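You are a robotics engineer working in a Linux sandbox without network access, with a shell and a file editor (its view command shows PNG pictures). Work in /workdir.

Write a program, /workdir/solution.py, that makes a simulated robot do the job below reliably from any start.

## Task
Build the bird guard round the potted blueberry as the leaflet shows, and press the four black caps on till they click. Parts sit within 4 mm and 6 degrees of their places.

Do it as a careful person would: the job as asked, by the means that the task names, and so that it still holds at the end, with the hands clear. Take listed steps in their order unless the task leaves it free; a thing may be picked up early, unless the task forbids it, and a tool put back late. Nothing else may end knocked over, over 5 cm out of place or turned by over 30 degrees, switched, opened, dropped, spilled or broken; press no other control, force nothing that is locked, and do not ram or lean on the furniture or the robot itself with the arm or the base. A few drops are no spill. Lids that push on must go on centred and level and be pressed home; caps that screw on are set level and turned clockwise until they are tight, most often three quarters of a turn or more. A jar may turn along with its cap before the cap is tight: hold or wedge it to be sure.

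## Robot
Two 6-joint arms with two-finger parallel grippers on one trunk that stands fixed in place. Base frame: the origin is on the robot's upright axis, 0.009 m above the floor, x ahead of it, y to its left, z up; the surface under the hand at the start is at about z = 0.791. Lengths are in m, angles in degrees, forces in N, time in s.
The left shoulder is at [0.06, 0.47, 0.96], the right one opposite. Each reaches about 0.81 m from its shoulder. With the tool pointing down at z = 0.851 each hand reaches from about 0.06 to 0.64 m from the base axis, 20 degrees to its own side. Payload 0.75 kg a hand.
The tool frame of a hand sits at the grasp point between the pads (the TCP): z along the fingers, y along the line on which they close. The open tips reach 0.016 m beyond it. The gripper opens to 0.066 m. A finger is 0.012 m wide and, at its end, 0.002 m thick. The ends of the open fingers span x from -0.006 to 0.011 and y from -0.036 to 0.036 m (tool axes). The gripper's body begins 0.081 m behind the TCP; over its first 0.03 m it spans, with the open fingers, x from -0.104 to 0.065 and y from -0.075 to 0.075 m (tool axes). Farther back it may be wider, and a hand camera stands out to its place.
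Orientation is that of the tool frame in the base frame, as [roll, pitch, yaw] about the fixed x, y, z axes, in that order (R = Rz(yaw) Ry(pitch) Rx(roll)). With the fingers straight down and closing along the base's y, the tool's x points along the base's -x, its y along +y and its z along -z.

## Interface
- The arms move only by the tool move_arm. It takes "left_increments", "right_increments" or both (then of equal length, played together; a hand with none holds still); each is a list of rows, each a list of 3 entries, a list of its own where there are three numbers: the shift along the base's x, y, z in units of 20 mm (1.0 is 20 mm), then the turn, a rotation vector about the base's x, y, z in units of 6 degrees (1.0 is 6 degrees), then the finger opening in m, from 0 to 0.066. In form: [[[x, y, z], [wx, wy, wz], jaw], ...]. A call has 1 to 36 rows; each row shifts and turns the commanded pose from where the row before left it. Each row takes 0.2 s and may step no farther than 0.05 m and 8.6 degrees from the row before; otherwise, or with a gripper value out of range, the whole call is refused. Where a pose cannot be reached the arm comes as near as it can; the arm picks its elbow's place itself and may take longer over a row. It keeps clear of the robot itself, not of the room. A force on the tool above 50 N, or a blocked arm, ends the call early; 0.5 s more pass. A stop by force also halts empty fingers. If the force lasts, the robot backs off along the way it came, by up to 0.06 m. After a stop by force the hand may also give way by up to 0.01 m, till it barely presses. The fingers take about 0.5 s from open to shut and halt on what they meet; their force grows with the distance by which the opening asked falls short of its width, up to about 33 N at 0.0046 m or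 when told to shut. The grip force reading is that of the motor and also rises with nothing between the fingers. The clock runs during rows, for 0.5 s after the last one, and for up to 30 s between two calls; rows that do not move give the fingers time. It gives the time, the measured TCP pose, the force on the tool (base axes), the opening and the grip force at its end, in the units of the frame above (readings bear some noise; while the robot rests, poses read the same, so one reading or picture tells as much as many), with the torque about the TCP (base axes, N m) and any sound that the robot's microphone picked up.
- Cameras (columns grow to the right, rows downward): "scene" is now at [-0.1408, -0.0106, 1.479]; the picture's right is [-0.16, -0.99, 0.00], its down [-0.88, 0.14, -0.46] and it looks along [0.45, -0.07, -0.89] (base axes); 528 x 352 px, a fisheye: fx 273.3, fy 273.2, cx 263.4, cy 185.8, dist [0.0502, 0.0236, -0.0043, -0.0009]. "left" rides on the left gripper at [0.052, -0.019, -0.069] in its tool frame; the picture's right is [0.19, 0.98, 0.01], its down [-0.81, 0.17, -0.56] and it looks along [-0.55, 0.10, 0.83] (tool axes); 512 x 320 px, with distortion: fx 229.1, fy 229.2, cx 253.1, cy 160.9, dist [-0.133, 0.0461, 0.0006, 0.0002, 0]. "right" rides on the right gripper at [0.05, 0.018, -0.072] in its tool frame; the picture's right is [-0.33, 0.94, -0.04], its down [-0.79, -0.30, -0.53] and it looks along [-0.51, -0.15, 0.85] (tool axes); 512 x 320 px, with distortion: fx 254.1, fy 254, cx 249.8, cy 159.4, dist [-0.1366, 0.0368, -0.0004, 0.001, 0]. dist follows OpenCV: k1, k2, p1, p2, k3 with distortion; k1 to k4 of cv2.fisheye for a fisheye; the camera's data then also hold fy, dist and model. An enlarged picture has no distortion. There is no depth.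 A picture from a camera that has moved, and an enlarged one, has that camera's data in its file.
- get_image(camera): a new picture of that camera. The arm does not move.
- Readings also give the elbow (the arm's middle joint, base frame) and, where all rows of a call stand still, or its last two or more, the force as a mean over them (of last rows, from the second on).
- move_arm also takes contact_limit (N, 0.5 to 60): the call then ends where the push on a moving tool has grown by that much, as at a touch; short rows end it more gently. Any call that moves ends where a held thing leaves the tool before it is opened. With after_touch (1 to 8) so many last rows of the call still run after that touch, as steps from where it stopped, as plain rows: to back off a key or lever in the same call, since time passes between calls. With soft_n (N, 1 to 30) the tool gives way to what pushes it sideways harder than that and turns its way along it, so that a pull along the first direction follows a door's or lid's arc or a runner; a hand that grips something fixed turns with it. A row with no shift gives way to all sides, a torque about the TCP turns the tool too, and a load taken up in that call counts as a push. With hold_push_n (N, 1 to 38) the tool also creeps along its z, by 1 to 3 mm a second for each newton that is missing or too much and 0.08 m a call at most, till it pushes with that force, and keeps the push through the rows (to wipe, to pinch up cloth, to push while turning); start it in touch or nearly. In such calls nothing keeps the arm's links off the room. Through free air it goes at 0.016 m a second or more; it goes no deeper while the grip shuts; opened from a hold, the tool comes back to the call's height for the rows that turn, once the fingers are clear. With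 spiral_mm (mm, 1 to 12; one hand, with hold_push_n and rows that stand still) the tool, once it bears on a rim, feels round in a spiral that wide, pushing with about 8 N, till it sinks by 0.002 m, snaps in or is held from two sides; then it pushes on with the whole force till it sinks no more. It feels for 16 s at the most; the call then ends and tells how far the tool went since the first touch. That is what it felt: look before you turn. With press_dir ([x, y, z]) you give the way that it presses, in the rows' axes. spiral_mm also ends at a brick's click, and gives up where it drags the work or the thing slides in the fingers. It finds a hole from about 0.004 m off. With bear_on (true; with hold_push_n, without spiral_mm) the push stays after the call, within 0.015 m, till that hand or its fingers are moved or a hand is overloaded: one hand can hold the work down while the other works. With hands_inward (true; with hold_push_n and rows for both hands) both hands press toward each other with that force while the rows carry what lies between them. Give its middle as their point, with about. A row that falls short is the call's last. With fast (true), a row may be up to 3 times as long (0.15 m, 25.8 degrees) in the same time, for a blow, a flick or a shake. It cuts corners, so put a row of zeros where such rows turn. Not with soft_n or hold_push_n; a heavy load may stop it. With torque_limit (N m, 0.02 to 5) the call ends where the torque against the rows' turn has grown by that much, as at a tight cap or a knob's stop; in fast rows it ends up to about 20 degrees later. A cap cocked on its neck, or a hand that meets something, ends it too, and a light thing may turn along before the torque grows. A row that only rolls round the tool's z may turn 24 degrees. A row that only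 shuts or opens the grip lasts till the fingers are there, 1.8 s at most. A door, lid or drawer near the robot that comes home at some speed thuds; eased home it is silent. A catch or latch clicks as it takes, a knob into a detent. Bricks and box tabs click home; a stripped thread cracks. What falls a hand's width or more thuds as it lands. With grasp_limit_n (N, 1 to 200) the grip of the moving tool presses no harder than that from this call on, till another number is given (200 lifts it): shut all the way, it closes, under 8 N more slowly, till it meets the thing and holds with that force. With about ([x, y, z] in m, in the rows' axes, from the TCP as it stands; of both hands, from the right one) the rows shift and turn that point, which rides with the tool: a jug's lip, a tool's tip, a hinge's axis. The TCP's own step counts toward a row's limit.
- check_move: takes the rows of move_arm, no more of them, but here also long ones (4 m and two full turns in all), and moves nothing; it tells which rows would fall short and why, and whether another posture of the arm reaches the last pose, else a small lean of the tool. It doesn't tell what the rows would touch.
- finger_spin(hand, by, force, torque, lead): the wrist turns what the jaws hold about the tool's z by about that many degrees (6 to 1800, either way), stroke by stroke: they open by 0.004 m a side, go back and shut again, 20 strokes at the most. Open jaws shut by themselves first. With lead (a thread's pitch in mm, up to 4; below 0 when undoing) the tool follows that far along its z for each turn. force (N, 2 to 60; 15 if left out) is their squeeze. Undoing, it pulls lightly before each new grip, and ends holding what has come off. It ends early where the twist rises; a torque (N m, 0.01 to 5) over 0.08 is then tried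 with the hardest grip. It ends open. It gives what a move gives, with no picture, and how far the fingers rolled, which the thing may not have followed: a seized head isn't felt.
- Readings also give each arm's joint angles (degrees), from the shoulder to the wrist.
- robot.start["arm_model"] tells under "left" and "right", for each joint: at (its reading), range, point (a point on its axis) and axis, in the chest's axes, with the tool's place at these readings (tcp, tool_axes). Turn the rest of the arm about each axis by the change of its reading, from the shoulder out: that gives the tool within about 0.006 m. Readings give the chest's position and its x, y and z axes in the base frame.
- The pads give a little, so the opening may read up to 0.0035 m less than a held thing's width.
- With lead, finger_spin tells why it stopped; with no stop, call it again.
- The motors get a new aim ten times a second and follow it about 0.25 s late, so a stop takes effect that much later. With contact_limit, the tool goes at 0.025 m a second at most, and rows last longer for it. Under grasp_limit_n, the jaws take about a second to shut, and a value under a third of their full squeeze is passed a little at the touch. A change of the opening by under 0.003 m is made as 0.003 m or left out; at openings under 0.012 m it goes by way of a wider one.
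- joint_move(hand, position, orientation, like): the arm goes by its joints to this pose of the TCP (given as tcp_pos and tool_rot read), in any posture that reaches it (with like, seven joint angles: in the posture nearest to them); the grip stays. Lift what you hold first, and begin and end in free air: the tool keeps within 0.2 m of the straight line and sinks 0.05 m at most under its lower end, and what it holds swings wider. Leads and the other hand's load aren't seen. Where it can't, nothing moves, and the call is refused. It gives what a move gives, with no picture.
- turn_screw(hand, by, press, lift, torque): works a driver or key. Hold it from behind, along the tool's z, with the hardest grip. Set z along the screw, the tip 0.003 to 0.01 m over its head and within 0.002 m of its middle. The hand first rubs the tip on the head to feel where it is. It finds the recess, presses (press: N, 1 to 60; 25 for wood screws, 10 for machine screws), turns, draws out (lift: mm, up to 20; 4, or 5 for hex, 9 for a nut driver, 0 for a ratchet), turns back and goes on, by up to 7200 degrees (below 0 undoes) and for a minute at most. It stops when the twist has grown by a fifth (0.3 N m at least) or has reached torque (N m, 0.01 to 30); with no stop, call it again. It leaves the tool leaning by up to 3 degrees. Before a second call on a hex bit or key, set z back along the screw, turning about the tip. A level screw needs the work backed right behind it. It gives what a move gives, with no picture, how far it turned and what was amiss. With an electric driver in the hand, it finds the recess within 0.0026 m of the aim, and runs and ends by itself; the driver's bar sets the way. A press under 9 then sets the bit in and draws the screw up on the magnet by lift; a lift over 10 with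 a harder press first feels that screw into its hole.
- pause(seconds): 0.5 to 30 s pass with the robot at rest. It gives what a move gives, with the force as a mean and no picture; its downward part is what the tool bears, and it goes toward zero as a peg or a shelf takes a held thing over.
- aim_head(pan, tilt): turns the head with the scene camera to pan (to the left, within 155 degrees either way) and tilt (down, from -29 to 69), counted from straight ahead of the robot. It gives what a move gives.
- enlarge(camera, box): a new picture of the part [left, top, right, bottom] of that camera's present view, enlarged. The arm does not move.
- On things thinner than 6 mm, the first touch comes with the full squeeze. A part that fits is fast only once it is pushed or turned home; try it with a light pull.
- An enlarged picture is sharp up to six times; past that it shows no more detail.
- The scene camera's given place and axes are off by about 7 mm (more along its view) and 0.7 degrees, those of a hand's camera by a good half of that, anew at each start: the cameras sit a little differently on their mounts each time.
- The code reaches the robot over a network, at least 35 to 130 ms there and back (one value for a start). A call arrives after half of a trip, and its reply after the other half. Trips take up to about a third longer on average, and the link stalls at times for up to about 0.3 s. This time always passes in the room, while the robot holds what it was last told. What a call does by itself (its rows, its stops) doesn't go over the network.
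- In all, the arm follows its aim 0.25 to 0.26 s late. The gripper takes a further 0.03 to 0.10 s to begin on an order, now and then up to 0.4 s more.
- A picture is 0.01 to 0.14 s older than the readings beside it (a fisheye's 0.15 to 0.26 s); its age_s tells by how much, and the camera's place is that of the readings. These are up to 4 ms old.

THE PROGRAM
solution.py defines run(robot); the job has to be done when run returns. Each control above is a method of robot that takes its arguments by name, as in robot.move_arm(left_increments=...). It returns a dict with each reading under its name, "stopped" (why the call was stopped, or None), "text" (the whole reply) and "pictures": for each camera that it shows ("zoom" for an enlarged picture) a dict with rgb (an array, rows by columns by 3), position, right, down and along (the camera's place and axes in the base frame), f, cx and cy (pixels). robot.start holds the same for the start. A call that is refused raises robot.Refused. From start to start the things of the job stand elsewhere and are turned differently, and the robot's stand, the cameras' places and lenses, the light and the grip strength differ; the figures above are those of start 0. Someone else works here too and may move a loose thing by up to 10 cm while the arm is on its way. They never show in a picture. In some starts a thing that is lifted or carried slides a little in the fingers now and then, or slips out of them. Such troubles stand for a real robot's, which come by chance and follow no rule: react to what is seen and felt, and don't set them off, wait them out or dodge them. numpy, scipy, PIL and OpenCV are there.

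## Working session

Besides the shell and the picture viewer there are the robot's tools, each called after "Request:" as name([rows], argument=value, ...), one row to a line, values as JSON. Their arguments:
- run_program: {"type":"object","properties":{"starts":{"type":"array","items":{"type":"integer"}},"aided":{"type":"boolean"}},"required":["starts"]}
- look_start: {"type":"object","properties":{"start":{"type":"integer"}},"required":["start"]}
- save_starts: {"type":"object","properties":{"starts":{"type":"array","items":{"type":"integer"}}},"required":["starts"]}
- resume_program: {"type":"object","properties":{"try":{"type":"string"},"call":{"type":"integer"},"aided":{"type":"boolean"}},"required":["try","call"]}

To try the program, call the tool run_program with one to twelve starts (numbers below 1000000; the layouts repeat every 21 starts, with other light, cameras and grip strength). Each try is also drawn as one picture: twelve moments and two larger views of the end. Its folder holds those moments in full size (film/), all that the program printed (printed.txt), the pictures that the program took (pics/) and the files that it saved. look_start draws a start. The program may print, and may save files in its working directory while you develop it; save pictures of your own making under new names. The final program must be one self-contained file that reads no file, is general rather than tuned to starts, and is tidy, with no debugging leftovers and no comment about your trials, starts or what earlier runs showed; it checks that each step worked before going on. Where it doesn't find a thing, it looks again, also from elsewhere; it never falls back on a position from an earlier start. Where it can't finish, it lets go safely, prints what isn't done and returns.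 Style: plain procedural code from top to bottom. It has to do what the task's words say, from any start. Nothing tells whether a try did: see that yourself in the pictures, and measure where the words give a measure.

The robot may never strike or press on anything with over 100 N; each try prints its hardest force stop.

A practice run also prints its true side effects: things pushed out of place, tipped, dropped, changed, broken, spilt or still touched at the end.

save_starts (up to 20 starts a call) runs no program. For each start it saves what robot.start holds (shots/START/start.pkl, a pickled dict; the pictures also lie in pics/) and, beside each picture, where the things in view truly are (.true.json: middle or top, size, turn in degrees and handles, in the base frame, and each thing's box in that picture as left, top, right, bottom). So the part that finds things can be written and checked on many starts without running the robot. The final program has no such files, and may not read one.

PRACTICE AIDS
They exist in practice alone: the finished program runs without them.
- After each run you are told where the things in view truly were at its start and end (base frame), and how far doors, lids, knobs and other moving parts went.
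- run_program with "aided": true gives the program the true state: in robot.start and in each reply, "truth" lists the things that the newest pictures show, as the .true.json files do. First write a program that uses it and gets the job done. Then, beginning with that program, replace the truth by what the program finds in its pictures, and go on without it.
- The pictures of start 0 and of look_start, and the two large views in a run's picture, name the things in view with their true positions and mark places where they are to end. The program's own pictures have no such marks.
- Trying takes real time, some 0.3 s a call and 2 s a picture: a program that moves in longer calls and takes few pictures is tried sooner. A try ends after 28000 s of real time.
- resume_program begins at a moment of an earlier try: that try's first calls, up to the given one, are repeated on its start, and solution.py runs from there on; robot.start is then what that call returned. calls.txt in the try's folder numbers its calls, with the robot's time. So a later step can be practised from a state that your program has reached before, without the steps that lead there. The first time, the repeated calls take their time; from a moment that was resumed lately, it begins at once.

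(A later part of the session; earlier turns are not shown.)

```bash
cd /workdir && cat src/c_vision.py src/d_motion.py
```

```text
# ---------------------------------------------------------------- pictures

def given_pose(picture):
    T = shift(*picture['position'])
    U, _, V = np.linalg.svd(np.transpose([picture['right'], picture['down'], picture['along']]))
    T[:3, :3] = U @ V
    return T


def camera_pose(camera):
    if camera == 'scene':
        return state['head error'] @ given_pose(state['lens']['scene'])
    return tool_pose(camera) @ arms[camera]['mount']


def lens_pixels(camera, eye, points):
    """Where points fall in the camera's plain picture; those outside it are left out."""
    lens = state['lens'][camera]
    P = apply(inv(eye), points)
    P = P[(P[:, Z] > 0.02) & (np.hypot(P[:, X], P[:, Y]) < 1.7 * P[:, Z])]
    r = np.hypot(P[:, X], P[:, Y]) / P[:, Z] + 1e-9
    a = np.arctan(r) if lens.get('model') == 'fisheye' else r
    stretch = a * (1 + lens['dist'][0] * a ** 2 + lens['dist'][1] * a ** 4) / r
    pixels = lens['f'] * P[:, :2] * (stretch / P[:, Z])[:, None] + [lens['cx'], lens['cy']]
    return pixels[((pixels > 0) & (pixels < lens['rgb'].shape[1::-1])).all(1)]


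def enlarged(camera, middle, half, distance):
    """A view of part of the camera's picture, no finer than half a millimetre a pixel at that distance."""
    box = [int(v) for v in (*(middle - half), *(middle + half))]
    picture = state['robot'].enlarge(camera=camera, box=box)['pictures']['zoom']
    shrink = min(1, distance / 0.00045 / picture['f'])
    image = cv2.resize(picture['rgb'].astype(np.float32), None, fx=shrink, fy=shrink, interpolation=cv2.INTER_AREA)
    return {'camera': camera, 'image': cv2.GaussianBlur(image, (0, 0), 0.7) + 20, 'f': picture['f'] * shrink,
            'centre': (np.array([picture['cx'], picture['cy']]) + 0.5) * shrink - 0.5,
            'eye': state['head error'] @ given_pose(picture) if camera == 'scene' else camera_pose(camera)}


def snap(camera, points, margin=0.015):
    """An enlarged view of these points, or None if they lie outside the camera's picture."""
    lens, eye = state['lens'][camera], camera_pose(camera)
    pixels = lens_pixels(camera, eye, points)
    if len(pixels) < 0.15 * len(points):
        return None
    size = np.array(lens['rgb'].shape[1::-1])
    distance = np.linalg.norm(np.mean(points, 0) - eye[:3, 3])
    half = np.minimum(np.maximum(np.ptp(pixels, axis=0) / 2 + margin * lens['f'] / distance, 40), size / 2)
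    return enlarged(camera, np.clip((pixels.min(0) + pixels.max(0)) / 2, half, size - half), half, distance)


def overview():
    """One sharp view of the whole work space, blended from enlarged pictures."""
    lens = state['lens']['scene']
    whole = {'camera': 'scene', 'eye': camera_pose('scene'), 'f': 1200, 'centre': np.array([770, 470])}
    total = np.full((940, 1540, 4), 1e-6, np.float32) * np.float32([200, 200, 200, 1])
    for offset in zip(*grid((-102, 0, 102), (-54, 48))):
        tile = enlarged('scene', np.add([lens['cx'], lens['cy']], offset), 58, 1)
        weight = np.outer(*[np.bartlett(n) for n in tile['image'].shape[:2]]).astype(np.float32)
        total += cv2.warpPerspective(np.dstack([tile['image'] * weight[..., None], weight]),
                                     projection(whole)[:, :3] @ inv(projection(tile)[:, :3]), total.shape[1::-1])
    whole['image'] = total[..., :3] / total[..., 3:]
    return whole


def projection(view):
    return np.array([[view['f'], 0, view['centre'][X]], [0, view['f'], view['centre'][Y]], [0, 0, 1]]) \
        @ inv(view['eye'])[:3]


def project(view, points):
    P = apply(projection(view), points)
    return P[..., :2] / np.maximum(P[..., 2:], 1e-3)


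# ---------------------------------------------------------------- what a camera should see

def body(thing):
    return apply(thing['pose'], shapes[thing['kind']]['skin'])


def middle_of(thing):
    return apply(thing['pose'], shapes[thing['kind']]['middle'])


def without(group, *left_out):
    return [t for t in group if not any(t is other for other in left_out)]


def move_group(group, pose):
    """Give the first thing this pose; the others go along."""
    move = pose @ inv(group[0]['pose'])
    for thing in group:
        thing['pose'] = move @ thing['pose']


def walls(solid_things, grow=0.0):
    """The planes of all their convex solids, and where each solid's planes begin."""
    planes = [np.zeros((0, 4))]
    for thing, extra in zip(solid_things, np.broadcast_to(grow, len(solid_things))):
        back = inv(thing['pose'])
        planes += [p @ back - [0, 0, 0, extra] for p in shapes[thing['kind']]['planes']]
    return np.vstack(planes).astype(np.float32), np.cumsum([len(p) for p in planes])[:-1]


def hidden(eye, points, blockers, target=None):
    """Which points the blockers hide from the eye."""
    middle = points.mean(0)
    ray, radius = unit(middle - eye), np.linalg.norm(points - middle, axis=1).max()
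    near = [t for t in blockers if np.linalg.norm(np.cross(apply(t['pose'], shapes[t['kind']]['middle']) - eye, ray))
            < radius + shapes[t['kind']]['radius']]
    if not near:
        return np.zeros(len(points), bool)
    planes, first = walls(near, [0.003 if 'hand' in t else -0.0002 if t is target else -0.001 for t in near])
    a = planes[:, :3] @ np.float32(eye) + planes[:, 3]
    b = np.float32(points) @ planes[:, :3].T + planes[:, 3]
    crossing = a / (a - b + 1e-12)
    enter = np.maximum.reduceat(np.where(a > 0, np.where(b > 0, 2, crossing), 0), first, axis=1)
    leave = np.minimum.reduceat(np.where((a <= 0) & (b > 0), crossing, 1), first, axis=1)
    return (enter < leave).any(1)


def contour(profile, eye):
    """Edge samples along the outline of a round surface, as seen from the eye."""
    r, z = profile.T
    cosines = (r[:-1] + np.diff(r) / np.diff(z) * (eye[Z] - z[:-1])) / (np.hypot(eye[X], eye[Y]) + 1e-9)
    edges = []
    for side in (-1, 1):
        angles = np.arctan2(eye[Y], eye[X]) + side * np.arccos(np.clip(cosines, -1, 1))
        for i, a in enumerate(angles):
            if abs(cosines[i]) < 1:
                edges.append(line(*arc(0, z[i:i + 2], r[i:i + 2], np.array([a, a]))[:, :3], 0.0018))
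            n = round(abs(a - angles[i - 1]) * r[i] / 0.0018) if i else 0
            if n:
                edges.append(arc(0, z[i], r[i], np.linspace(angles[i - 1], a, 2 * n + 1)[1::2]))
    return edges


def outline(view, kind, pose, blockers=()):
    """The visible edge samples of a thing: their points and directions in its own frame."""
    eye, target = view['eye'][:3, 3], {'kind': kind, 'pose': pose}
    edges = np.vstack([shapes[kind]['edges']]
                      + [e for profile in shapes[kind]['profiles'] for e in contour(profile, apply(inv(pose), eye))])
    return edges[~hidden(eye, apply(pose, edges[:, :3]), [target, *blockers], target)]


def draw_edges(view, pose, edges):
    """Where edge samples fall in a view, their normals there, and which of them lie inside it."""
    pixels = project(view, apply(pose, edges[:, :3]))
    normals = unit(project(view, apply(pose, edges[:, :3] + 1e-4 * edges[:, 3:])) - pixels)[:, ::-1] * [1, -1]
    inside = ((pixels > 3) & (pixels < np.array(view['image'].shape[1::-1]) - 4)).all(1)
    return pixels, normals, inside & (apply(inv(view['eye']) @ pose, edges[:, :3])[:, Z] > 0.03)


# ---------------------------------------------------------------- matching shapes to pictures

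def edge_field(view, blur):
    """Per pixel, the edges' direction nearby as a doubled angle; of length 1 where it is clear."""
    if 'edges' not in view:
        image = np.log(view['image'])
        gx, gy = cv2.Scharr(image, -1, 1, 0) / 32, cv2.Scharr(image, -1, 0, 1) / 32
        mean = np.full(3, 1 / 3, np.float32)
        field = np.dstack([(gx * gx - gy * gy) @ mean, 2 * (gx * gy) @ mean, (gx * gx + gy * gy) @ mean])
        floor = max(0.012 ** 2, 6 * np.percentile(field[::3, ::3, 2], 35))
        view['edges'] = field / (field[..., 2:] + np.float32(3 * floor))
    if blur not in view:
        field = cv2.GaussianBlur(view['edges'], (0, 0), blur)
        view[blur] = field[..., :2] / (field[..., 2:] * 0.8 + 0.2)
    return view[blur]


def agreement(view, field, edges, pose, poses):
    """Summed over the edge samples, how well they lie on the field's edges, for poses turned about like pose."""
    _, n, _ = draw_edges(view, pose, edges)
    doubled = np.float32([n[:, X] ** 2 - n[:, Y] ** 2, 2 * n[:, X] * n[:, Y]]).T.ravel()
    points = np.float32(np.c_[edges[:, :3], np.ones(len(edges))].T)
    sums = []
    for part in np.array_split(poses, len(poses) // 2000 + 1):
        P = (np.float32(projection(view) @ part).reshape(-1, 4) @ points).reshape(len(part), 3, -1)
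        depth = np.maximum(P[:, Z], 1e-3)
        found = cv2.remap(field, P[:, X] / depth, P[:, Y] / depth, cv2.INTER_LINEAR)
        sums.append(found.reshape(len(part), -1) @ doubled)
    return np.concatenate(sums)


def rate(views, kind, poses, blur, blockers):
    """The mean agreement for each of several poses near the first one."""
    total, count = np.zeros(len(poses)), 0
    for view in views:
        edges = outline(view, kind, poses[0], blockers)
        edges = edges[draw_edges(view, poses[0], edges)[2]]
        if len(edges):
            total += agreement(view, edge_field(view, blur), edges, poses[0], poses)
            count += len(edges)
    return total / max(count, 25)


def scatter(poses, freedom, about, count):
    """The poses, followed by random ones near them; each row of freedom is a typical step about that point."""
    steps = chance.normal(size=(count, len(freedom))) @ freedom
    moves = shift(*(about + steps[:, :3]).T)
    moves[:, :3, :3] = Rotation.from_rotvec(steps[:, 3:]).as_matrix()
    return np.concatenate([poses, moves @ shift(*-about) @ poses[np.arange(count) % len(poses)]])


def home_in(views, kind, pose, freedom, blockers, about):
    """The pose that agrees best with the views, by a random search from coarse to fine."""
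    poses = pose[None]
    for size, blur, count, keep in ((1, 3, 1500, 40), (0.3, 2, 1000, 25), (0.12, 1, 700, 8), (0.04, 1, 300, 1)):
        poses = scatter(poses, size * freedom, about, count)
        poses = poses[np.argsort(-rate(views, kind, poses, blur, blockers))[:keep]]
    return poses[0]


def nearest_edges(view, pixels, normals, reach):
    """Along each normal: the offset to the likeliest edge within reach, and its weight."""
    offsets = span(reach + 1.5, 0.5)
    colours = 0
    for along in range(-2, 3):
        at = np.float32((pixels + along * normals[:, ::-1] * [1, -1])[:, None] + normals[:, None] * offsets[:, None])
        colours = colours + cv2.remap(view['image'], at, None, cv2.INTER_LINEAR, borderMode=cv2.BORDER_REPLICATE)
    slope = np.sqrt((((colours[:, 2:] - colours[:, :-2]) / colours.mean(1, keepdims=True)) ** 2).mean(2))
    a, b, c = slope[:, :-2], slope[:, 1:-1], slope[:, 2:]
    peak = (b >= a) & (b > c) & (b > 0.012)
    where = np.where(peak, offsets[2:-2] + 0.25 * (a - c) / np.minimum(a - 2 * b + c, -1e-9), 0)
    weight = np.minimum(b / 0.06, 1) * peak
    best = np.arange(len(pixels)), (weight * np.exp(-1.4 * (where / reach) ** 2)).argmax(1)
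    return where[best], weight[best]


def edge_equations(view, thing, blockers, reach):
    """For the thing's visible edge samples: place, pixels moved per metre, offset to the edge seen, and weight."""
    edges = outline(view, thing['kind'], thing['pose'], without(blockers, thing))
    pixels, normals, inside = draw_edges(view, thing['pose'], edges)
    points, pixels, normals = apply(thing['pose'], edges[inside, :3]), pixels[inside], normals[inside]
    M = projection(view)
    slope = (normals @ M[:2, :3] - (normals * pixels).sum(1)[:, None] * M[Z, :3]) / apply(M, points)[:, 2:]
    return points, slope, *(nearest_edges(view, pixels, normals, reach) if len(points) else ([], []))


def fit(views, groups, blockers, reaches=(3, 2, 2), expected=None):
    """Move rigid groups of things onto their edges. Each group comes with its typical steps.

    These count from where the groups are, or for the first from the pose in which it was expected."""
    play = np.repeat([0.0006, 0.003], 3)  # of a hand's camera
    sizes = [len(freedom) for _, freedom in groups] + [6 * (v['camera'] != 'scene') for v in views]
    slots = [slice(end - n, end) for n, end in zip(sizes, np.cumsum(sizes))]
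    total = np.zeros(sum(sizes))
    if expected is not None:
        total[slots[0]] = between(expected, groups[0][0][0]['pose']) @ np.linalg.pinv(groups[0][1])
    for reach in reaches:
        equations = [(np.zeros((0, len(total))), [], [])]
        for view, view_slot in zip(views, slots[len(groups):]):
            for (group, freedom), slot in zip(groups, slots):
                for thing in group[:1] + [t for t in group[1:] if t['kind'] in ('post', 'roof')]:
                    points, slope, miss, weight = edge_equations(view, thing, blockers, reach)
                    J = np.zeros((len(points), len(total)))
                    J[:, slot] = np.c_[slope, np.cross(points - group[0]['pose'][:3, 3], slope)] @ freedom.T
                    if view['camera'] != 'scene':
                        J[:, view_slot] = -np.c_[slope, np.cross(points - view['eye'][:3, 3], slope)] * play
                    equations.append((J, miss, weight))
        J, miss, weight = (np.concatenate(column) for column in zip(*equations))
        step = np.zeros(len(total))
        for width in np.geomspace(reach / 1.5, max(0.7, reach / 5), 6):
            w = 0.3 * weight / (1 + ((J @ step - miss) / width) ** 2) ** 2
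            step = np.linalg.solve(J.T @ (J * w[:, None]) + np.eye(len(total)), J.T @ (w * miss) - total)
        total += step
        for (group, freedom), slot in zip(groups, slots):
            move_group(group, nudge(group[0]['pose'], step[slot] @ freedom))
        for view, slot in zip(views, slots[len(groups):]):
            if view['camera'] != 'scene':
                view['eye'] = nudge(view['eye'], step[slot] * play)


def best_match(views, kind, guesses, freedom, blockers, about=None):
    """Search round each guess; give the best pose, and its agreement with the views from about 0 to 1."""
    results = []
    for guess in guesses:
        pivot = apply(guess, shapes[kind]['middle']) if about is None else about
        steps = freedom + np.c_[np.cross(freedom[:, 3:], guess[:3, 3] - pivot), np.zeros((len(freedom), 3))]
        for start, favour in ((home_in(views, kind, guess, freedom, blockers, pivot), 0), (guess, 0.02)):
            thing, copies = {'kind': kind, 'pose': start}, [dict(view) for view in views]
            fit(copies, [([thing], steps)], blockers, expected=guess)
            results.append((thing['pose'], rate(copies, kind, thing['pose'][None], 1, blockers)[0] + favour))
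    return max(results, key=lambda result: result[1])


def leeway(sideways, upward, tilt, yaw):
    """Typical steps of a standing thing, from mm and degrees."""
    return np.diag(np.r_[np.array([sideways, sideways, upward]) / 1000, np.radians([tilt, tilt, yaw])])
# ---------------------------------------------------------------- driving the arms

OPEN = 0.066
REST = np.array([0, -42, 92, 0, 100, 0.0])
SAG = np.array([0, 0.18, 0.12, 0.7, 0.4, 0])  # degrees that a joint hangs below its command per N m
GIVE = np.array([0, 0.21, 0.22, 0.7, 0.5, 0])  # and that its command must lead it per N m of a push


def friction(hand, q):
    """By how many degrees each joint stops short of its command."""
    return np.array([0.08, 0.15 + 0.1 * abs(gravity_torques(hand, q)[1]), 0.3, 0.15, 0.15, 0.02])


def reading_error(hand, q):
    """True joint angles less their readings."""
    return arms[hand]['offsets'] + arms[hand]['flex'] * gravity_torques(hand, q)


def read_pose(reply, hand):
    T = shift(*reply[hand + '_tcp_pos'])
    T[:3, :3] = Rotation.from_euler('xyz', reply[hand + '_tool_rot'], degrees=True).as_matrix()
    return T


def as_read(hand):
    """Turns a pose of the truly mounted arm into one as the robot reckons it."""
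    return shift(*shoulder(hand)) @ inv(arms[hand]['shoulder'])


def take_readings(reply):
    state['reply'] = reply
    for hand, arm in arms.items():
        arm['read'] = inverse(hand, inv(as_read(hand)) @ read_pose(reply, hand))
        arm['q'] = arm['read'] + reading_error(hand, arm['read'])
        arm['width'] = reply[hand + '_gripper_width']
        if arm['held']:
            arm['held']['pose'] = tool_pose(hand) @ inv(arm['grip'])


def tool_pose(hand):
    return forward(hand, arms[hand]['q'])


def resting_command(hand):
    """The joint command that would hold the arm where it is, were there no friction."""
    q = arms[hand]['read']
    return q - SAG * gravity_torques(hand, q)


def send(hand, commands, **options):
    """Move through these joint commands, a row for each."""
    arm, rows = arms[hand], []
    poses = as_read(hand) @ forward(hand, [arm['command'], *commands])
    for A, B in zip(poses, poses[1:]):
        step = between(A, B)
        n = int(max(np.linalg.norm(step[:3]) / 0.049, np.degrees(np.linalg.norm(step[3:])) / 8.5)) + 1
        rows += [[(step[:3] / n / 0.02).tolist(), (np.degrees(step[3:]) / n / 6).tolist(), float(arm['jaw'])]] * n
    arm['command'] = commands[-1]
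    for i in range(0, len(rows), 36):
        reply = state['robot'].move_arm(**{hand + '_increments': rows[i:i + 36]}, **options)
        take_readings(reply)
        state['clicks'] += any(sound in str(reply.get('heard')) for sound in ('click', 'snap'))
        if reply['stopped'] or 'out of reach' in reply['text']:
            arm['command'] = arm['read'] if reply['stopped'] else resting_command(hand)
            raise Setback(f"the {hand} arm was stopped ({reply['stopped'] or 'out of reach'})")


def drive(hand, path, free=True):
    """Follow true joint angles, allowing for sag and friction. In free air, learn from where the arm ends up."""
    arm, commands = arms[hand], []
    last = arm['q'] if free else arm['aim']
    lead = np.clip(arm['command'] - resting_command(hand), -friction(hand, last), friction(hand, last)) \
        if free else arm['lead']
    for q in path:
        moving = np.abs(q - last) > 0.06
        lead = np.where(moving, friction(hand, q) * np.sign(q - last), lead)
        last = np.where(moving, q, last)
        read = q - reading_error(hand, q)
        commands.append(read - SAG * gravity_torques(hand, read) + lead)
    arm['aim'], arm['lead'] = path[-1], lead
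    send(hand, commands)
    if free:
        arm['command'] = arm['command'] + 0.5 * np.clip(arm['q'] - path[-1], -1.5, 1.5)


def straight(hand, poses, step):
    """Joint angles along straight lines from the first tool pose through the others."""
    way = []
    for A, B in zip(poses, poses[1:]):
        d = between(A, B)
        n = int(max(np.linalg.norm(d[:3]), 0.15 * np.linalg.norm(d[3:])) / step) + 1
        way += [nudge(A, d * (i + 1) / n) for i in range(n)]
    path = inverse(hand, np.array(way))
    if path[:, 2].min() < 17 or path[:, 4].min() < 6 or np.abs(np.diff([arms[hand]['q'], *path], axis=0)).max() > 60:
        raise Setback(f'the {hand} arm cannot go straight there')
    return path


def glide(hand, *poses, step=0.008):
    drive(hand, straight(hand, [tool_pose(hand), *poses], step))


def feel(hand, *poses, step=0.003):
    """Glide on from the last aim while in touch with something."""
    drive(hand, straight(hand, [forward(hand, arms[hand]['aim']), *poses], step), free=False)


def settle(hand, pose, within, point=(0, 0, 0), height=0.002):
    """Correct the tool's pose till this point of it is within that distance sideways and that height."""
    for _ in range(5):
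        miss = apply(tool_pose(hand), point) - apply(pose, point)
        if np.linalg.norm(miss[:2]) < within and abs(miss[Z]) < height \
                and np.linalg.norm(between(tool_pose(hand), pose)[3:]) < 0.005 + 10 * within:
            return
        glide(hand, shift(z=miss[Z] * (abs(miss[Z]) < height)) @ pose)


def set_jaw(hand, opening, **options):
    arms[hand]['jaw'] = min(opening, OPEN)
    send(hand, [arms[hand]['command']], **options)


# ---------------------------------------------------------------- keeping clear

def gripper_things(hand, tool, opening):
    finger = shift(y=opening / 2)
    return [{'kind': kind, 'pose': pose, 'hand': hand} for kind, pose in
            (('finger', tool @ finger), ('finger', tool @ np.diag([1, -1, 1, 1]) @ finger), (hand, tool))]


def arm_things(hand, q=None, opening=None):
    _, fore, _, tool = links(hand, arms[hand]['q'] if q is None else q)
    return gripper_things(hand, tool, arms[hand]['width'] if opening is None else opening) \
        + [{'kind': 'forearm', 'pose': fore, 'hand': hand}]


def cloud(group):
    return np.vstack([body(t) for t in group])


def barrier(group):
    return (np.array([middle_of(t) for t in group], np.float32),
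            np.array([shapes[t['kind']]['radius'] for t in group]), [walls([t]) for t in group])


def surroundings(*left_out):
    return without(things, *left_out) + state['room']


def gap(points, obstacles, enough=0.03):
    """The least distance from the points to a barrier, or enough if it is more."""
    middles, radii, solids = obstacles
    points = np.float32(points)
    near = (points ** 2).sum(1)[:, None] - 2 * points @ middles.T + (middles ** 2).sum(1) < (radii + enough) ** 2
    for i in np.flatnonzero(near.any(0)):
        planes, first = solids[i]
        distances = points[near[:, i]] @ planes[:, :3].T + planes[:, 3]
        enough = min(enough, np.maximum.reduceat(distances, first, axis=1).min())
    return enough


def stride(hand, a, b):
    """Roughly how far the hand travels between two postures."""
    poses = forward(hand, np.linspace(a, b, 5))
    marks = poses[:, :3] @ np.array([[0, 0, 0, 1], [0.25, 0, 0, 1], [0, 0.25, 0, 1], [0, 0, -0.25, 1]]).T
    return np.linalg.norm(np.diff(marks, axis=0), axis=1).sum(0).max() + 1e-6


def levelled(hand, q):
    """The posture, changed so that a held plant stays upright."""
    arm = arms[hand]
    if not arm['held'] or arm['held']['kind'] != 'plant':
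        return q
    tool = forward(hand, q)
    up = (tool @ inv(arm['grip']))[:3, Z]
    return inverse(hand, nudge(tool, [0, 0, 0, *unit(np.cross(up, [0, 0, 1])) * np.arccos(min(up[Z], 1))]))


def branch(hand, q, toward, boldness):
    """A random posture near this one, but higher."""
    if chance.random() < 0.4:
        return inverse(hand, shift(*chance.uniform(0, 0.2 * boldness) * chance.normal([0, 0, 1], 0.4)) @ forward(hand, q))
    q = q + chance.uniform(0, boldness, 6) * (toward - q)
    up = chance.uniform(0, 50 * boldness)
    bend = up * chance.uniform(-0.2, 1.5)
    return q + [0, -up, bend, 0, (up - bend) * np.cos(np.radians(q[3])), 0]


def route(hand, goal):
    """Postures that lead to the goal clear of everything, or None."""
    arm = arms[hand]
    held, start = arm['held'], arm['q']
    obstacles = barrier(surroundings(held) + arm_things(OTHER[hand]))

    def room(q):
        level = levelled(hand, q)
        moving = arm_things(hand, level, max(arm['width'], arm['jaw']))
        if held:
            moving.append({'kind': held['kind'], 'pose': moving[2]['pose'] @ inv(arm['grip'])})
        return gap(cloud(moving), obstacles) if np.abs(level - q).max() < 8 or strain(level) < 0.9 else -1

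    ends = [(forward(hand, q)[:3, 3], room(q) - 0.002) for q in (start, goal)]

    def clear(a, b):
        for q in chance.permutation(np.linspace(a, b, int(stride(hand, a, b) / 0.015) + 2)):
            tcp = forward(hand, q)[:3, 3]
            if room(q) < min(margin, *(free + 6 * margin * np.linalg.norm(tcp - end) for end, free in ends)):
                return False
        return True

    trees = [[start]], [[goal]]
    for attempt in range(1200 * (ends[1][1] > -0.004)):
        margin = 0.02 - 0.012 * attempt / 1200
        own, others = trees[attempt % 2], trees[1 - attempt % 2]
        way = own[int(len(own) * chance.random() ** 2)]
        if attempt:
            way = way + [branch(hand, way[-1], others[0][0], min(1, 0.2 + attempt / 200))]
            if strain(way[-1]) == np.inf or not clear(*way[-2:]):
                continue
            own.append(way)
        onward = min(others, key=lambda other: np.abs((other[-1] - way[-1]) * [1, 3, 2, 1, 1, 0.5]).sum())
        if clear(way[-1], onward[-1]):
            way = (way + onward[::-1])[::1 - 2 * (attempt % 2)]
            for i in [*range(1, len(way) - 1)] * 3:
                tighter = (way[i - 1] + 2 * way[i] + way[i + 1]) / 4
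                if clear(way[i - 1], tighter) and clear(tighter, way[i + 1]):
                    way[i] = tighter
            return way
    return None


def travel(hand, goal, opening=None):
    """Go to a posture by a clear way; the other arm makes room if need be."""
    arm, other = arms[hand], OTHER[hand]
    if opening is not None:
        arm['jaw'] = opening
    way = route(hand, goal)
    if way is None and goal is not REST and not arms[other]['held']:
        rest(other)
        way = route(hand, goal)
    if way is None:
        raise Setback(f'the {hand} arm finds no clear way')
    reached = np.cumsum([0] + [stride(hand, a, b) for a, b in zip(way, way[1:])])
    rows = int(reached[-1] / (0.026 if arm['held'] else 0.034)) + 3
    pace = np.minimum(np.minimum(np.arange(rows) + 1, np.arange(rows, 0, -1)), 3)
    progress = np.cumsum(pace) / pace.sum() * reached[-1]
    path = np.transpose([np.interp(progress, reached, joint) for joint in np.transpose(way)])
    drive(hand, [levelled(hand, q) for q in path])


def rest(hand):
    if np.abs(arms[hand]['q'] - REST).max() > 8:
        travel(hand, REST)


def viewpoints(hand, target, headings, tilts, distances, rolls=(0,)):
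    """Postures in which the hand's camera sees the target past the fingers."""
    mount = arms[hand]['mount']
    bearing, tilt, distance, roll = grid(headings, tilts, distances, rolls)
    sight = shift(*target) @ turn(Z, bearing) @ turn(Y, 180 - tilt) @ turn(Z, roll) @ shift(z=-distance)
    postures = inverse(hand, sight @ turn(Y, lean(mount) - 15) @ shift(*-mount[:3, 3]))
    return postures[strain(postures) < 0.5]


def look(points, cameras=('scene', 'left', 'right'), margin=0.015):
    """Enlarged views of the points from those cameras that see enough of them."""
    views = []
    for camera in cameras:
        eye = camera_pose(camera)[:3, 3]
        if np.mean(hidden(eye, points, blockers())) < 0.94 \
                and (camera == 'scene' or np.linalg.norm(points.mean(0) - eye) < 0.5):
            views.append(snap(camera, points[~hidden(eye, points, arm_things('left') + arm_things('right'))], margin))
    return [view for view in views if view]


def blockers(*left_out):
    return without(things, *left_out) + arm_things('left') + arm_things('right')
```

```bash
cd /workdir && cat src/e_survey.py
```

```text
# ---------------------------------------------------------------- finding the parts

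COLOUR = {'base': 'green', 'panel': 'green', 'roof': 'green', 'saucer': 'red', 'scarer': 'red',
          'plant': 'black', 'cap': 'black', 'post': 'grey'}
FLAT = 'board', 'base', 'roof'  # things that a part can lie on
COUNT = {'post': 4, 'panel': 4, 'cap': 4}
SURE = {'base': 0.5, 'saucer': 0.55, 'plant': 0.5, 'post': 0.45, 'panel': 0.45, 'roof': 0.45, 'cap': 0.5, 'scarer': 0.4}
FOLD = {'base': 90, 'post': 90, 'roof': 90, 'panel': 180}  # the turn after which a part looks the same


def colour_mask(view, colour):
    """From 0 to 1, how well each pixel has that colour, with the bench taken as white."""
    image = cv2.blur(view['image'], (3, 3))
    r, g, b = cv2.split(np.log(image / state['white']))
    light, hue = (r + g + b) / 3, np.maximum(abs(r - g), abs(b - g))
    fits = {'green': lambda: (g - r - 0.04) / 0.1,
            'red': lambda: (r - g - 0.16) / 0.1,
            'grey': lambda: np.minimum((0.14 - hue) / 0.06, (-0.4 - light) / 0.3),
            'black': lambda: np.minimum((0.2 - hue) / 0.08, (-0.8 - light) / 0.3)}
    return np.clip(fits[colour](), 0, 1)


def silhouette(view, group):
    mask = np.zeros(view['image'].shape[:2], np.uint8)
    for thing in group:
        for corners in shapes[thing['kind']]['corners']:
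            pixels = np.clip(project(view, apply(thing['pose'], corners)), -9999, 9999)
            cv2.fillConvexPoly(mask, cv2.convexHull(np.int32(pixels.round())), 1)
    return mask


def coloured_field(view, kind, known):
    """The edge field near pixels of that kind's colour, less what the known things account for."""
    mask = colour_mask(view, COLOUR[kind]) * (1 - cv2.dilate(silhouette(view, known), np.ones((3, 3))))
    mask = cv2.dilate(cv2.erode(mask, np.ones((3, 3))), np.ones((11, 11)))
    return edge_field(view, 3) * mask[..., None]


def darkness(view, pose):
    """The share of a cap's outline at which the picture is darker inside than outside, less the rest."""
    pixels, normals, _ = draw_edges(view, pose, outline(view, 'cap', pose))
    inside = silhouette(view, [{'kind': 'cap', 'pose': pose}])
    sides = np.float32([pixels + 3 * normals, pixels - 3 * normals])
    covered = cv2.remap(inside, sides, None, cv2.INTER_NEAREST).astype(int)
    light = np.log(cv2.remap(view['image'], sides, None, cv2.INTER_LINEAR, borderMode=cv2.BORDER_REPLICATE).mean(2))
    rim = covered[0] - covered[1]
    return (rim * np.clip((light[1] - light[0]) / 0.25, -1, 1)).sum() / (np.abs(rim).sum() + 1)


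def sweep(view, field, kind, batches, count):
    """The likeliest of many poses, which come in batches that are turned alike."""
    found, scores = [np.zeros((0, 4, 4))], [[]]
    for poses in filter(len, batches):
        typical = shift(*(poses[:, :3, 3].mean(0) - poses[len(poses) // 2, :3, 3])) @ poses[len(poses) // 2]
        edges = chance.permutation(outline(view, kind, typical))
        for samples, keep in ((28, len(poses) // 15 + 20), (250, 20)):
            score = agreement(view, field, edges[:samples], typical, poses) / (len(edges[:samples]) + 20)
            best = np.argsort(-score)[:keep]
            poses, score = poses[best], score[best]
        found.append(poses)
        scores.append(score)
    poses = np.concatenate(found)[np.argsort(-np.concatenate(scores))]
    distinct = []
    while len(poses) and len(distinct) < count:
        distinct.append(poses[0])
        poses = poses[(np.linalg.norm(poses[:, :3, 3] - poses[0, :3, 3], axis=1) > 0.007)
                      | (np.abs(poses[:, :3, :3] - poses[0, :3, :3]).max((1, 2)) > 0.35)]
    return distinct


def mm(length):
    """A length of the kit, from its drawing."""
    return np.multiply(length, state['scale'])


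def guard():
    """The base and what has been built on it."""
    return [t for t in things if t.get('fitted')]


def loose(kind):
    return [t for t in things if t['kind'] == kind and not t.get('fitted')]


def holder(part):
    return next((hand for hand, arm in arms.items() if arm['held'] is part), None)


def relief():
    """A map in cells of 2 mm of the height of all that a part can lie on."""
    heights = np.full((900, 900), state['board']['pose'][Z, 3] - mm(BOARD_THICK), np.float32)
    solids = [apply(t['pose'], corners) for t in things for corners in shapes[t['kind']]['corners']
              if t['kind'] in FLAT and not holder(t)]
    for corners in sorted(solids, key=lambda c: c[:, Z].max()):
        cv2.fillConvexPoly(heights, cv2.convexHull(cell(corners)), corners[:, Z].max())
    return cv2.erode(heights, np.ones((3, 3))).T


def cell(points):
    return np.clip(np.int32(points[..., :2] * 500 + 450), 0, 899)


def resting(kind, stance, spots, heights):
    """The poses of a part that is lowered in this stance onto these spots, where it would not tip further."""
    centred = shift(*-apply(stance, shapes[kind]['middle'])) @ stance
    marks = shapes[kind]['skin'][::len(shapes[kind]['skin']) // 80 + 1]
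    points = apply(centred, marks)
    cells = cell(np.float32(spots[:, None, :2]) + np.float32(points[:, :2]))
    needed = heights[cells[..., X], cells[..., Y]] - points[:, Z]
    upper = marks[:, Z] > shapes[kind]['middle'][Z]
    lower = marks[:, Z] < shapes[kind]['middle'][Z] * (0.4 if kind == 'cap' else 1)
    steady = (lean(stance) < 20) | (np.abs(needed[:, upper].max(1) - needed[:, lower].max(1)) < 0.004)
    return shift(*spots[steady, :2].T, needed[steady].max(1)) @ centred


def bench_spots(step):
    """Places all over the board and the bench round it."""
    x, y = grid(np.arange(-0.22, 0.3, step), np.arange(-0.47, 0.52, step))
    return apply(state['board']['pose'], np.c_[x, y, 0 * x])


def stances(kind):
    """The ways in which a part can stand."""
    return turn(Z, np.arange(0, FOLD.get(kind, 1), 15 if kind == 'post' else 4))


def lying(tilts, step):
    tilt, yaw = grid(tilts, np.arange(0, 360, step))
    return turn(Z, yaw) @ turn(Y, tilt)


def find_base(view):
    state['white'] = np.float32(np.percentile(view['image'][300:800:4, ::4], 80, axis=(0, 1)))
    spots = shift(*grid(0.5 + span(0.2, 0.005), span(0.3, 0.005), [state['board height']]))
    guesses = sweep(view, coloured_field(view, 'base', []), 'base', (spots @ turn(Z, a) for a in span(44, 4)), 3)
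    return best_match([view], 'base', guesses, leeway(8, 8, 0.3, 2), [])


def find_board(view):
    """Find the base and the board, and level the scene camera by the board."""
    pose, score = find_base(view)
    base = {'kind': 'base', 'pose': pose, 'fitted': True}
    spots = shift(*pose[:3, 3]) @ shift(*grid(span(0.13, 0.004), span(0.13, 0.004)))
    guesses = sweep(view, edge_field(view, 3), 'board', (spots @ turn(Z, a) for a in span(16, 1)), 4)
    pose, board_score = best_match([view], 'board', guesses, leeway(3, 2, 0.4, 0.5), [base])
    if score < 0.55 or board_score < 0.3:
        raise Setback('the base was not found on its board')
    state['board'] = {'kind': 'board', 'pose': pose}
    things[:] = [base, state['board']]
    correct_head(view, upright(pose) @ inv(pose))
    base['pose'] = upright(base['pose'])
    fit([view], [([base], leeway(3, 3, 0, 1))], [])


def correct_head(view, move):
    """Move the scene camera, and along with it all that it has seen."""
    state['head error'], view['eye'] = move @ state['head error'], move @ view['eye']
    move_group(things, move @ things[0]['pose'])
    state['room'] = [{'kind': 'stand', 'pose': np.eye(4)}, {'kind': 'bench', 'pose': state['board']['pose']}]


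def dark_spots(view, count):
    """The places at which something small and black shows most clearly."""
    spots = bench_spots(0.003)
    spots[:, Z] = relief()[tuple(cell(spots).T)] + mm(13)
    pixels = project(view, spots).astype(int)
    seen = ((pixels >= 0) & (pixels < view['image'].shape[1::-1])).all(1)
    spots, pixels = spots[seen], pixels[seen]
    mask = colour_mask(view, 'black') * (1 - silhouette(view, [t for t in blockers() if t['kind'] not in FLAT]))
    size = mm(4) * view['f'] / np.median(np.linalg.norm(spots - view['eye'][:3, 3], axis=1))
    blobs = cv2.GaussianBlur(mask, (0, 0), size) - cv2.GaussianBlur(mask, (0, 0), 4 * size)
    spots, found = spots[np.argsort(-blobs[pixels[:, Y], pixels[:, X]])], []
    while len(spots) and len(found) < count:
        found.append(spots[0])
        spots = spots[np.linalg.norm(spots - spots[0], axis=1) > 0.022]
    return found


def cap_near(view, spot, reach, hiding):
    """The best match for a cap that stands, lies or leans near this spot. It must also fill its outline."""
    x, y = grid(span(reach, 0.0015), span(reach, 0.0015))
    spots, heights, found = spot[:2] + np.c_[x, y], relief(), [(None, 0)]
    for family, count, handicap in ((stances('cap'), 1, 0.02), (lying([83], 15), 4, 0), (lying([62, 108], 15), 2, 0.04)):
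        batches = (resting('cap', stance, spots, heights) for stance in family)
        for guess in sweep(view, edge_field(view, 2), 'cap', batches, count):
            pose, score = best_match([view], 'cap', [guess], leeway(1, 0.3, 2, 5), hiding)
            found.append((pose, 0.8 * score + 0.25 * darkness(view, pose) - handicap))
    return max(found, key=lambda result: result[1])


def has_room(kind, pose):
    """Whether a part could be there, next to the known things."""
    return gap(body({'kind': kind, 'pose': pose}), barrier(without(things, state['board']))) > -0.004 and all(
        np.linalg.norm(apply(pose, shapes[kind]['middle']) - middle_of(t)) > 0.018 for t in things if t['kind'] == kind)


def find_caps(view, former):
    spots = [apply(pose, shapes['cap']['middle']) for pose in former] + dark_spots(view, 12)
    found = [cap_near(view, spot, 0.012, blockers()) for spot in spots]
    for pose, score in sorted(found, key=lambda result: -result[1]):
        if missing('cap') and score > SURE['cap'] + 0.05 and has_room('cap', pose):
            things.append({'kind': 'cap', 'pose': pose, 'score': score})


def missing(kind):
    return COUNT.get(kind, 1) - sum(t['kind'] == kind for t in things)


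def find_parts(view, kind, former):
    """Find the loose parts of a kind: where they were, in the board's holders, or anywhere on the bench."""
    freedom = np.diag([0.001, 0.004, 0.0005, 0, 0.02, 0.01]) if kind == 'panel' else leeway(1, 0.3, 0.3, 2)
    likely = [(pose, 0) for pose in former] + [(state['board']['pose'] @ shift(*mm(at)), 0.1) for at in HOLDERS.get(kind, [])]
    spots, heights = bench_spots(0.004), relief()
    for _ in range(missing(kind)):
        found = [(None, 0)]
        for guess, bonus in likely:
            if has_room(kind, guess):
                pose, score = best_match([view], kind, [guess], freedom, blockers())
                found.append((pose, score + bonus))
        if max(score for _, score in found) < 0.72:
            field = coloured_field(view, kind, without(things, state['board']))
            guesses = sweep(view, field, kind, (resting(kind, stance, spots, heights) for stance in stances(kind)), 5)
            found += [best_match([view], kind, [g], standing_leeway(kind), blockers()) for g in guesses if has_room(kind, g)]
        pose, score = max(found, key=lambda result: result[1])
        if score < SURE[kind] + 0.05:
            return
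        things.append({'kind': kind, 'pose': pose, 'score': score})


def survey(view):
    """Find all the loose parts afresh."""
    former = [t for t in things if not (t.get('fitted') or t.get('clicked') or t is state['board'] or holder(t))]
    things[:] = without(things, *former)
    for kind in ('saucer', 'plant', 'roof', 'post', 'panel', 'scarer'):
        find_parts(view, kind, [t['pose'] for t in former if t['kind'] == kind])
    find_caps(view, [t['pose'] for t in former if t['kind'] == 'cap'])


def standing_leeway(kind):
    return leeway(2.5, *{'cap': (1, 5, 8), 'post': (0.5, 0.3, 6), 'panel': (0.5, 1.5, 2)}.get(kind, (0.7, 0.3, 2)))


# ---------------------------------------------------------------- calibration

def sight_base(hand):
    """The base's pose in the frame of the hand's camera, or None."""
    base = things[0]
    view = snap(hand, body(base), 0.035)
    if view is None:
        return None
    eye = view['eye']
    ray = turn(X, 15)
    about_ray = eye @ ray @ turn(Z, span(9, 3)) @ inv(eye @ ray)
    a, b, c = grid(span(8, 0.4), span(8, 0.4), span(0.016, 0.016))
    across_ray = eye @ turn(X, a) @ turn(Y, b) @ shift(z=c) @ inv(eye)
    guesses = sweep(view, edge_field(view, 3), 'base', (across_ray @ pose for pose in about_ray @ base['pose']), 2)
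    view['camera'] = 'scene'  # holds the camera still in the fit
    seen = {'kind': 'base', 'pose': best_match([view], 'base', guesses, leeway(4, 4, 1.5, 1.5), arm_things(hand))[0]}
    fit([view], [([seen], leeway(20, 20, 5, 5))], arm_things(hand))
    return inv(eye) @ seen['pose'] if rate([view], 'base', seen['pose'][None], 1, arm_things(hand))[0] > 0.45 else None


def tour(hand, count):
    """Sight the base from postures that differ as much as they can."""
    target = middle_of(things[0])
    bearing = heading(target - shoulder(hand))
    choice = viewpoints(hand, target, bearing + span(75, 25), (15, 28, 40, 52, 62), (0.27, 0.31, 0.39, 0.47),
                        span(120, 40))
    obstacles = barrier(surroundings() + arm_things(OTHER[hand]))
    choice = np.array([q for q in choice if gap(cloud(arm_things(hand, q, OPEN)), obstacles) > 0.02])
    scaled = np.c_[choice * [2, 3, 2, 1, 1.5, 0.6], 900 * np.linalg.norm(forward(hand, choice)[:, :3, 3] - target, axis=1)]
    chosen = [chance.integers(len(choice))]
    while len(chosen) < count:
        chosen.append(np.linalg.norm(scaled[:, None] - scaled[chosen], axis=2).min(1).argmax())
    sightings = []
    while chosen:
        nearest = min(chosen, key=lambda i: stride(hand, arms[hand]['q'], choice[i]))
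        chosen.remove(nearest)
        with suppress(Setback):
            travel(hand, choice[nearest], OPEN)
            seen = sight_base(hand)
            if seen is not None:
                sightings.append((hand, arms[hand]['read'], seen))
    rest(hand)
    return sightings


def solve_calibration(sightings):
    """Set the joint offsets, flex and mounts that explain the sightings; give the base's pose and scale."""
    per_arm = np.r_[1, 1, 1, 3, 3, 4, 0, 0.08, 0.1, 0.5, 0.5, 0, [0.003] * 3, [0.005] * 6, 0.008, 0.008, 0]
    spread = np.r_[per_arm, per_arm, 0.03, 0.03, 0.03, 0.03, 0.04]

    def adopt(x):
        x = x * spread
        for (hand, arm), own in zip(arms.items(), (x[:24], x[24:48])):
            arm.update(offsets=own[:6], flex=own[6:12], mount=nudge(arm['given mount'], own[12:18]),
                       shoulder=nudge(shift(*shoulder(hand)), own[18:]))
        return nudge(things[0]['pose'], [*x[48:51], 0, 0, x[51]]), 1 + x[52]

    def misses(x):
        base, growth = adopt(x)
        rows = []
        for hand, q, seen in sightings:
            eye = forward(hand, q + reading_error(hand, q)) @ arms[hand]['mount']
            rows.append(between(base, eye @ shift(*(growth - 1) * seen[:3, 3]) @ seen) / np.repeat([0.0005, 0.003], 3))
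        return np.r_[np.ravel(rows), x]

    solution = least_squares(misses, least_squares(misses, np.zeros(len(spread))).x, loss='soft_l1', f_scale=2)
    if np.median(np.abs(solution.fun)) > 2:
        raise Setback('the views of the base do not agree')
    return adopt(solution.x)


def face_board():
    """Turn the head till the base shows on its board."""
    robot = state['robot']
    for pan, tilt in ((0, 45), (-7, 48), (7, 42), (0, 52)):
        robot.aim_head(pan=pan, tilt=tilt)
        take_readings(robot.pause(seconds=0.5))
        state['lens']['scene'] = robot.get_image(camera='scene')['pictures']['scene']
        with suppress(Setback):
            return find_board(overview())
    raise Setback('the base is nowhere in sight')


def calibrate():
    """Gauge both arms, all cameras and the kit's size on the base."""
    shapes['kit'] = shape(0.001, [block((-230, 300), (-450, 450), (0, 155)), block((-230, 300), (200, 450), (0, 205))],
                          step=300)
    state['room'].append({'kind': 'kit', 'pose': state['board']['pose']})
    sightings = []
    for hand in SIDE:
        own = tour(hand, 11)
        if len(own) < 8:
            own += tour(hand, 7)
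        if len(own) < 6:
            raise Setback(f'the {hand} camera does not make out the base')
        sightings += own
    pose, growth = solve_calibration(sightings)
    take_readings(state['reply'])
    draw_robot()
    draw_kit(state['scale'] * growth)
    state['board height'] = pose[Z, 3]
    view = overview()
    find_board(view)
    correct_head(view, pose @ inv(things[0]['pose']))
    state['board']['pose'][Z, 3] = pose[Z, 3]
    fit([view], [([state['board']], leeway(2, 0, 0, 0.3))], things)
    return view
```

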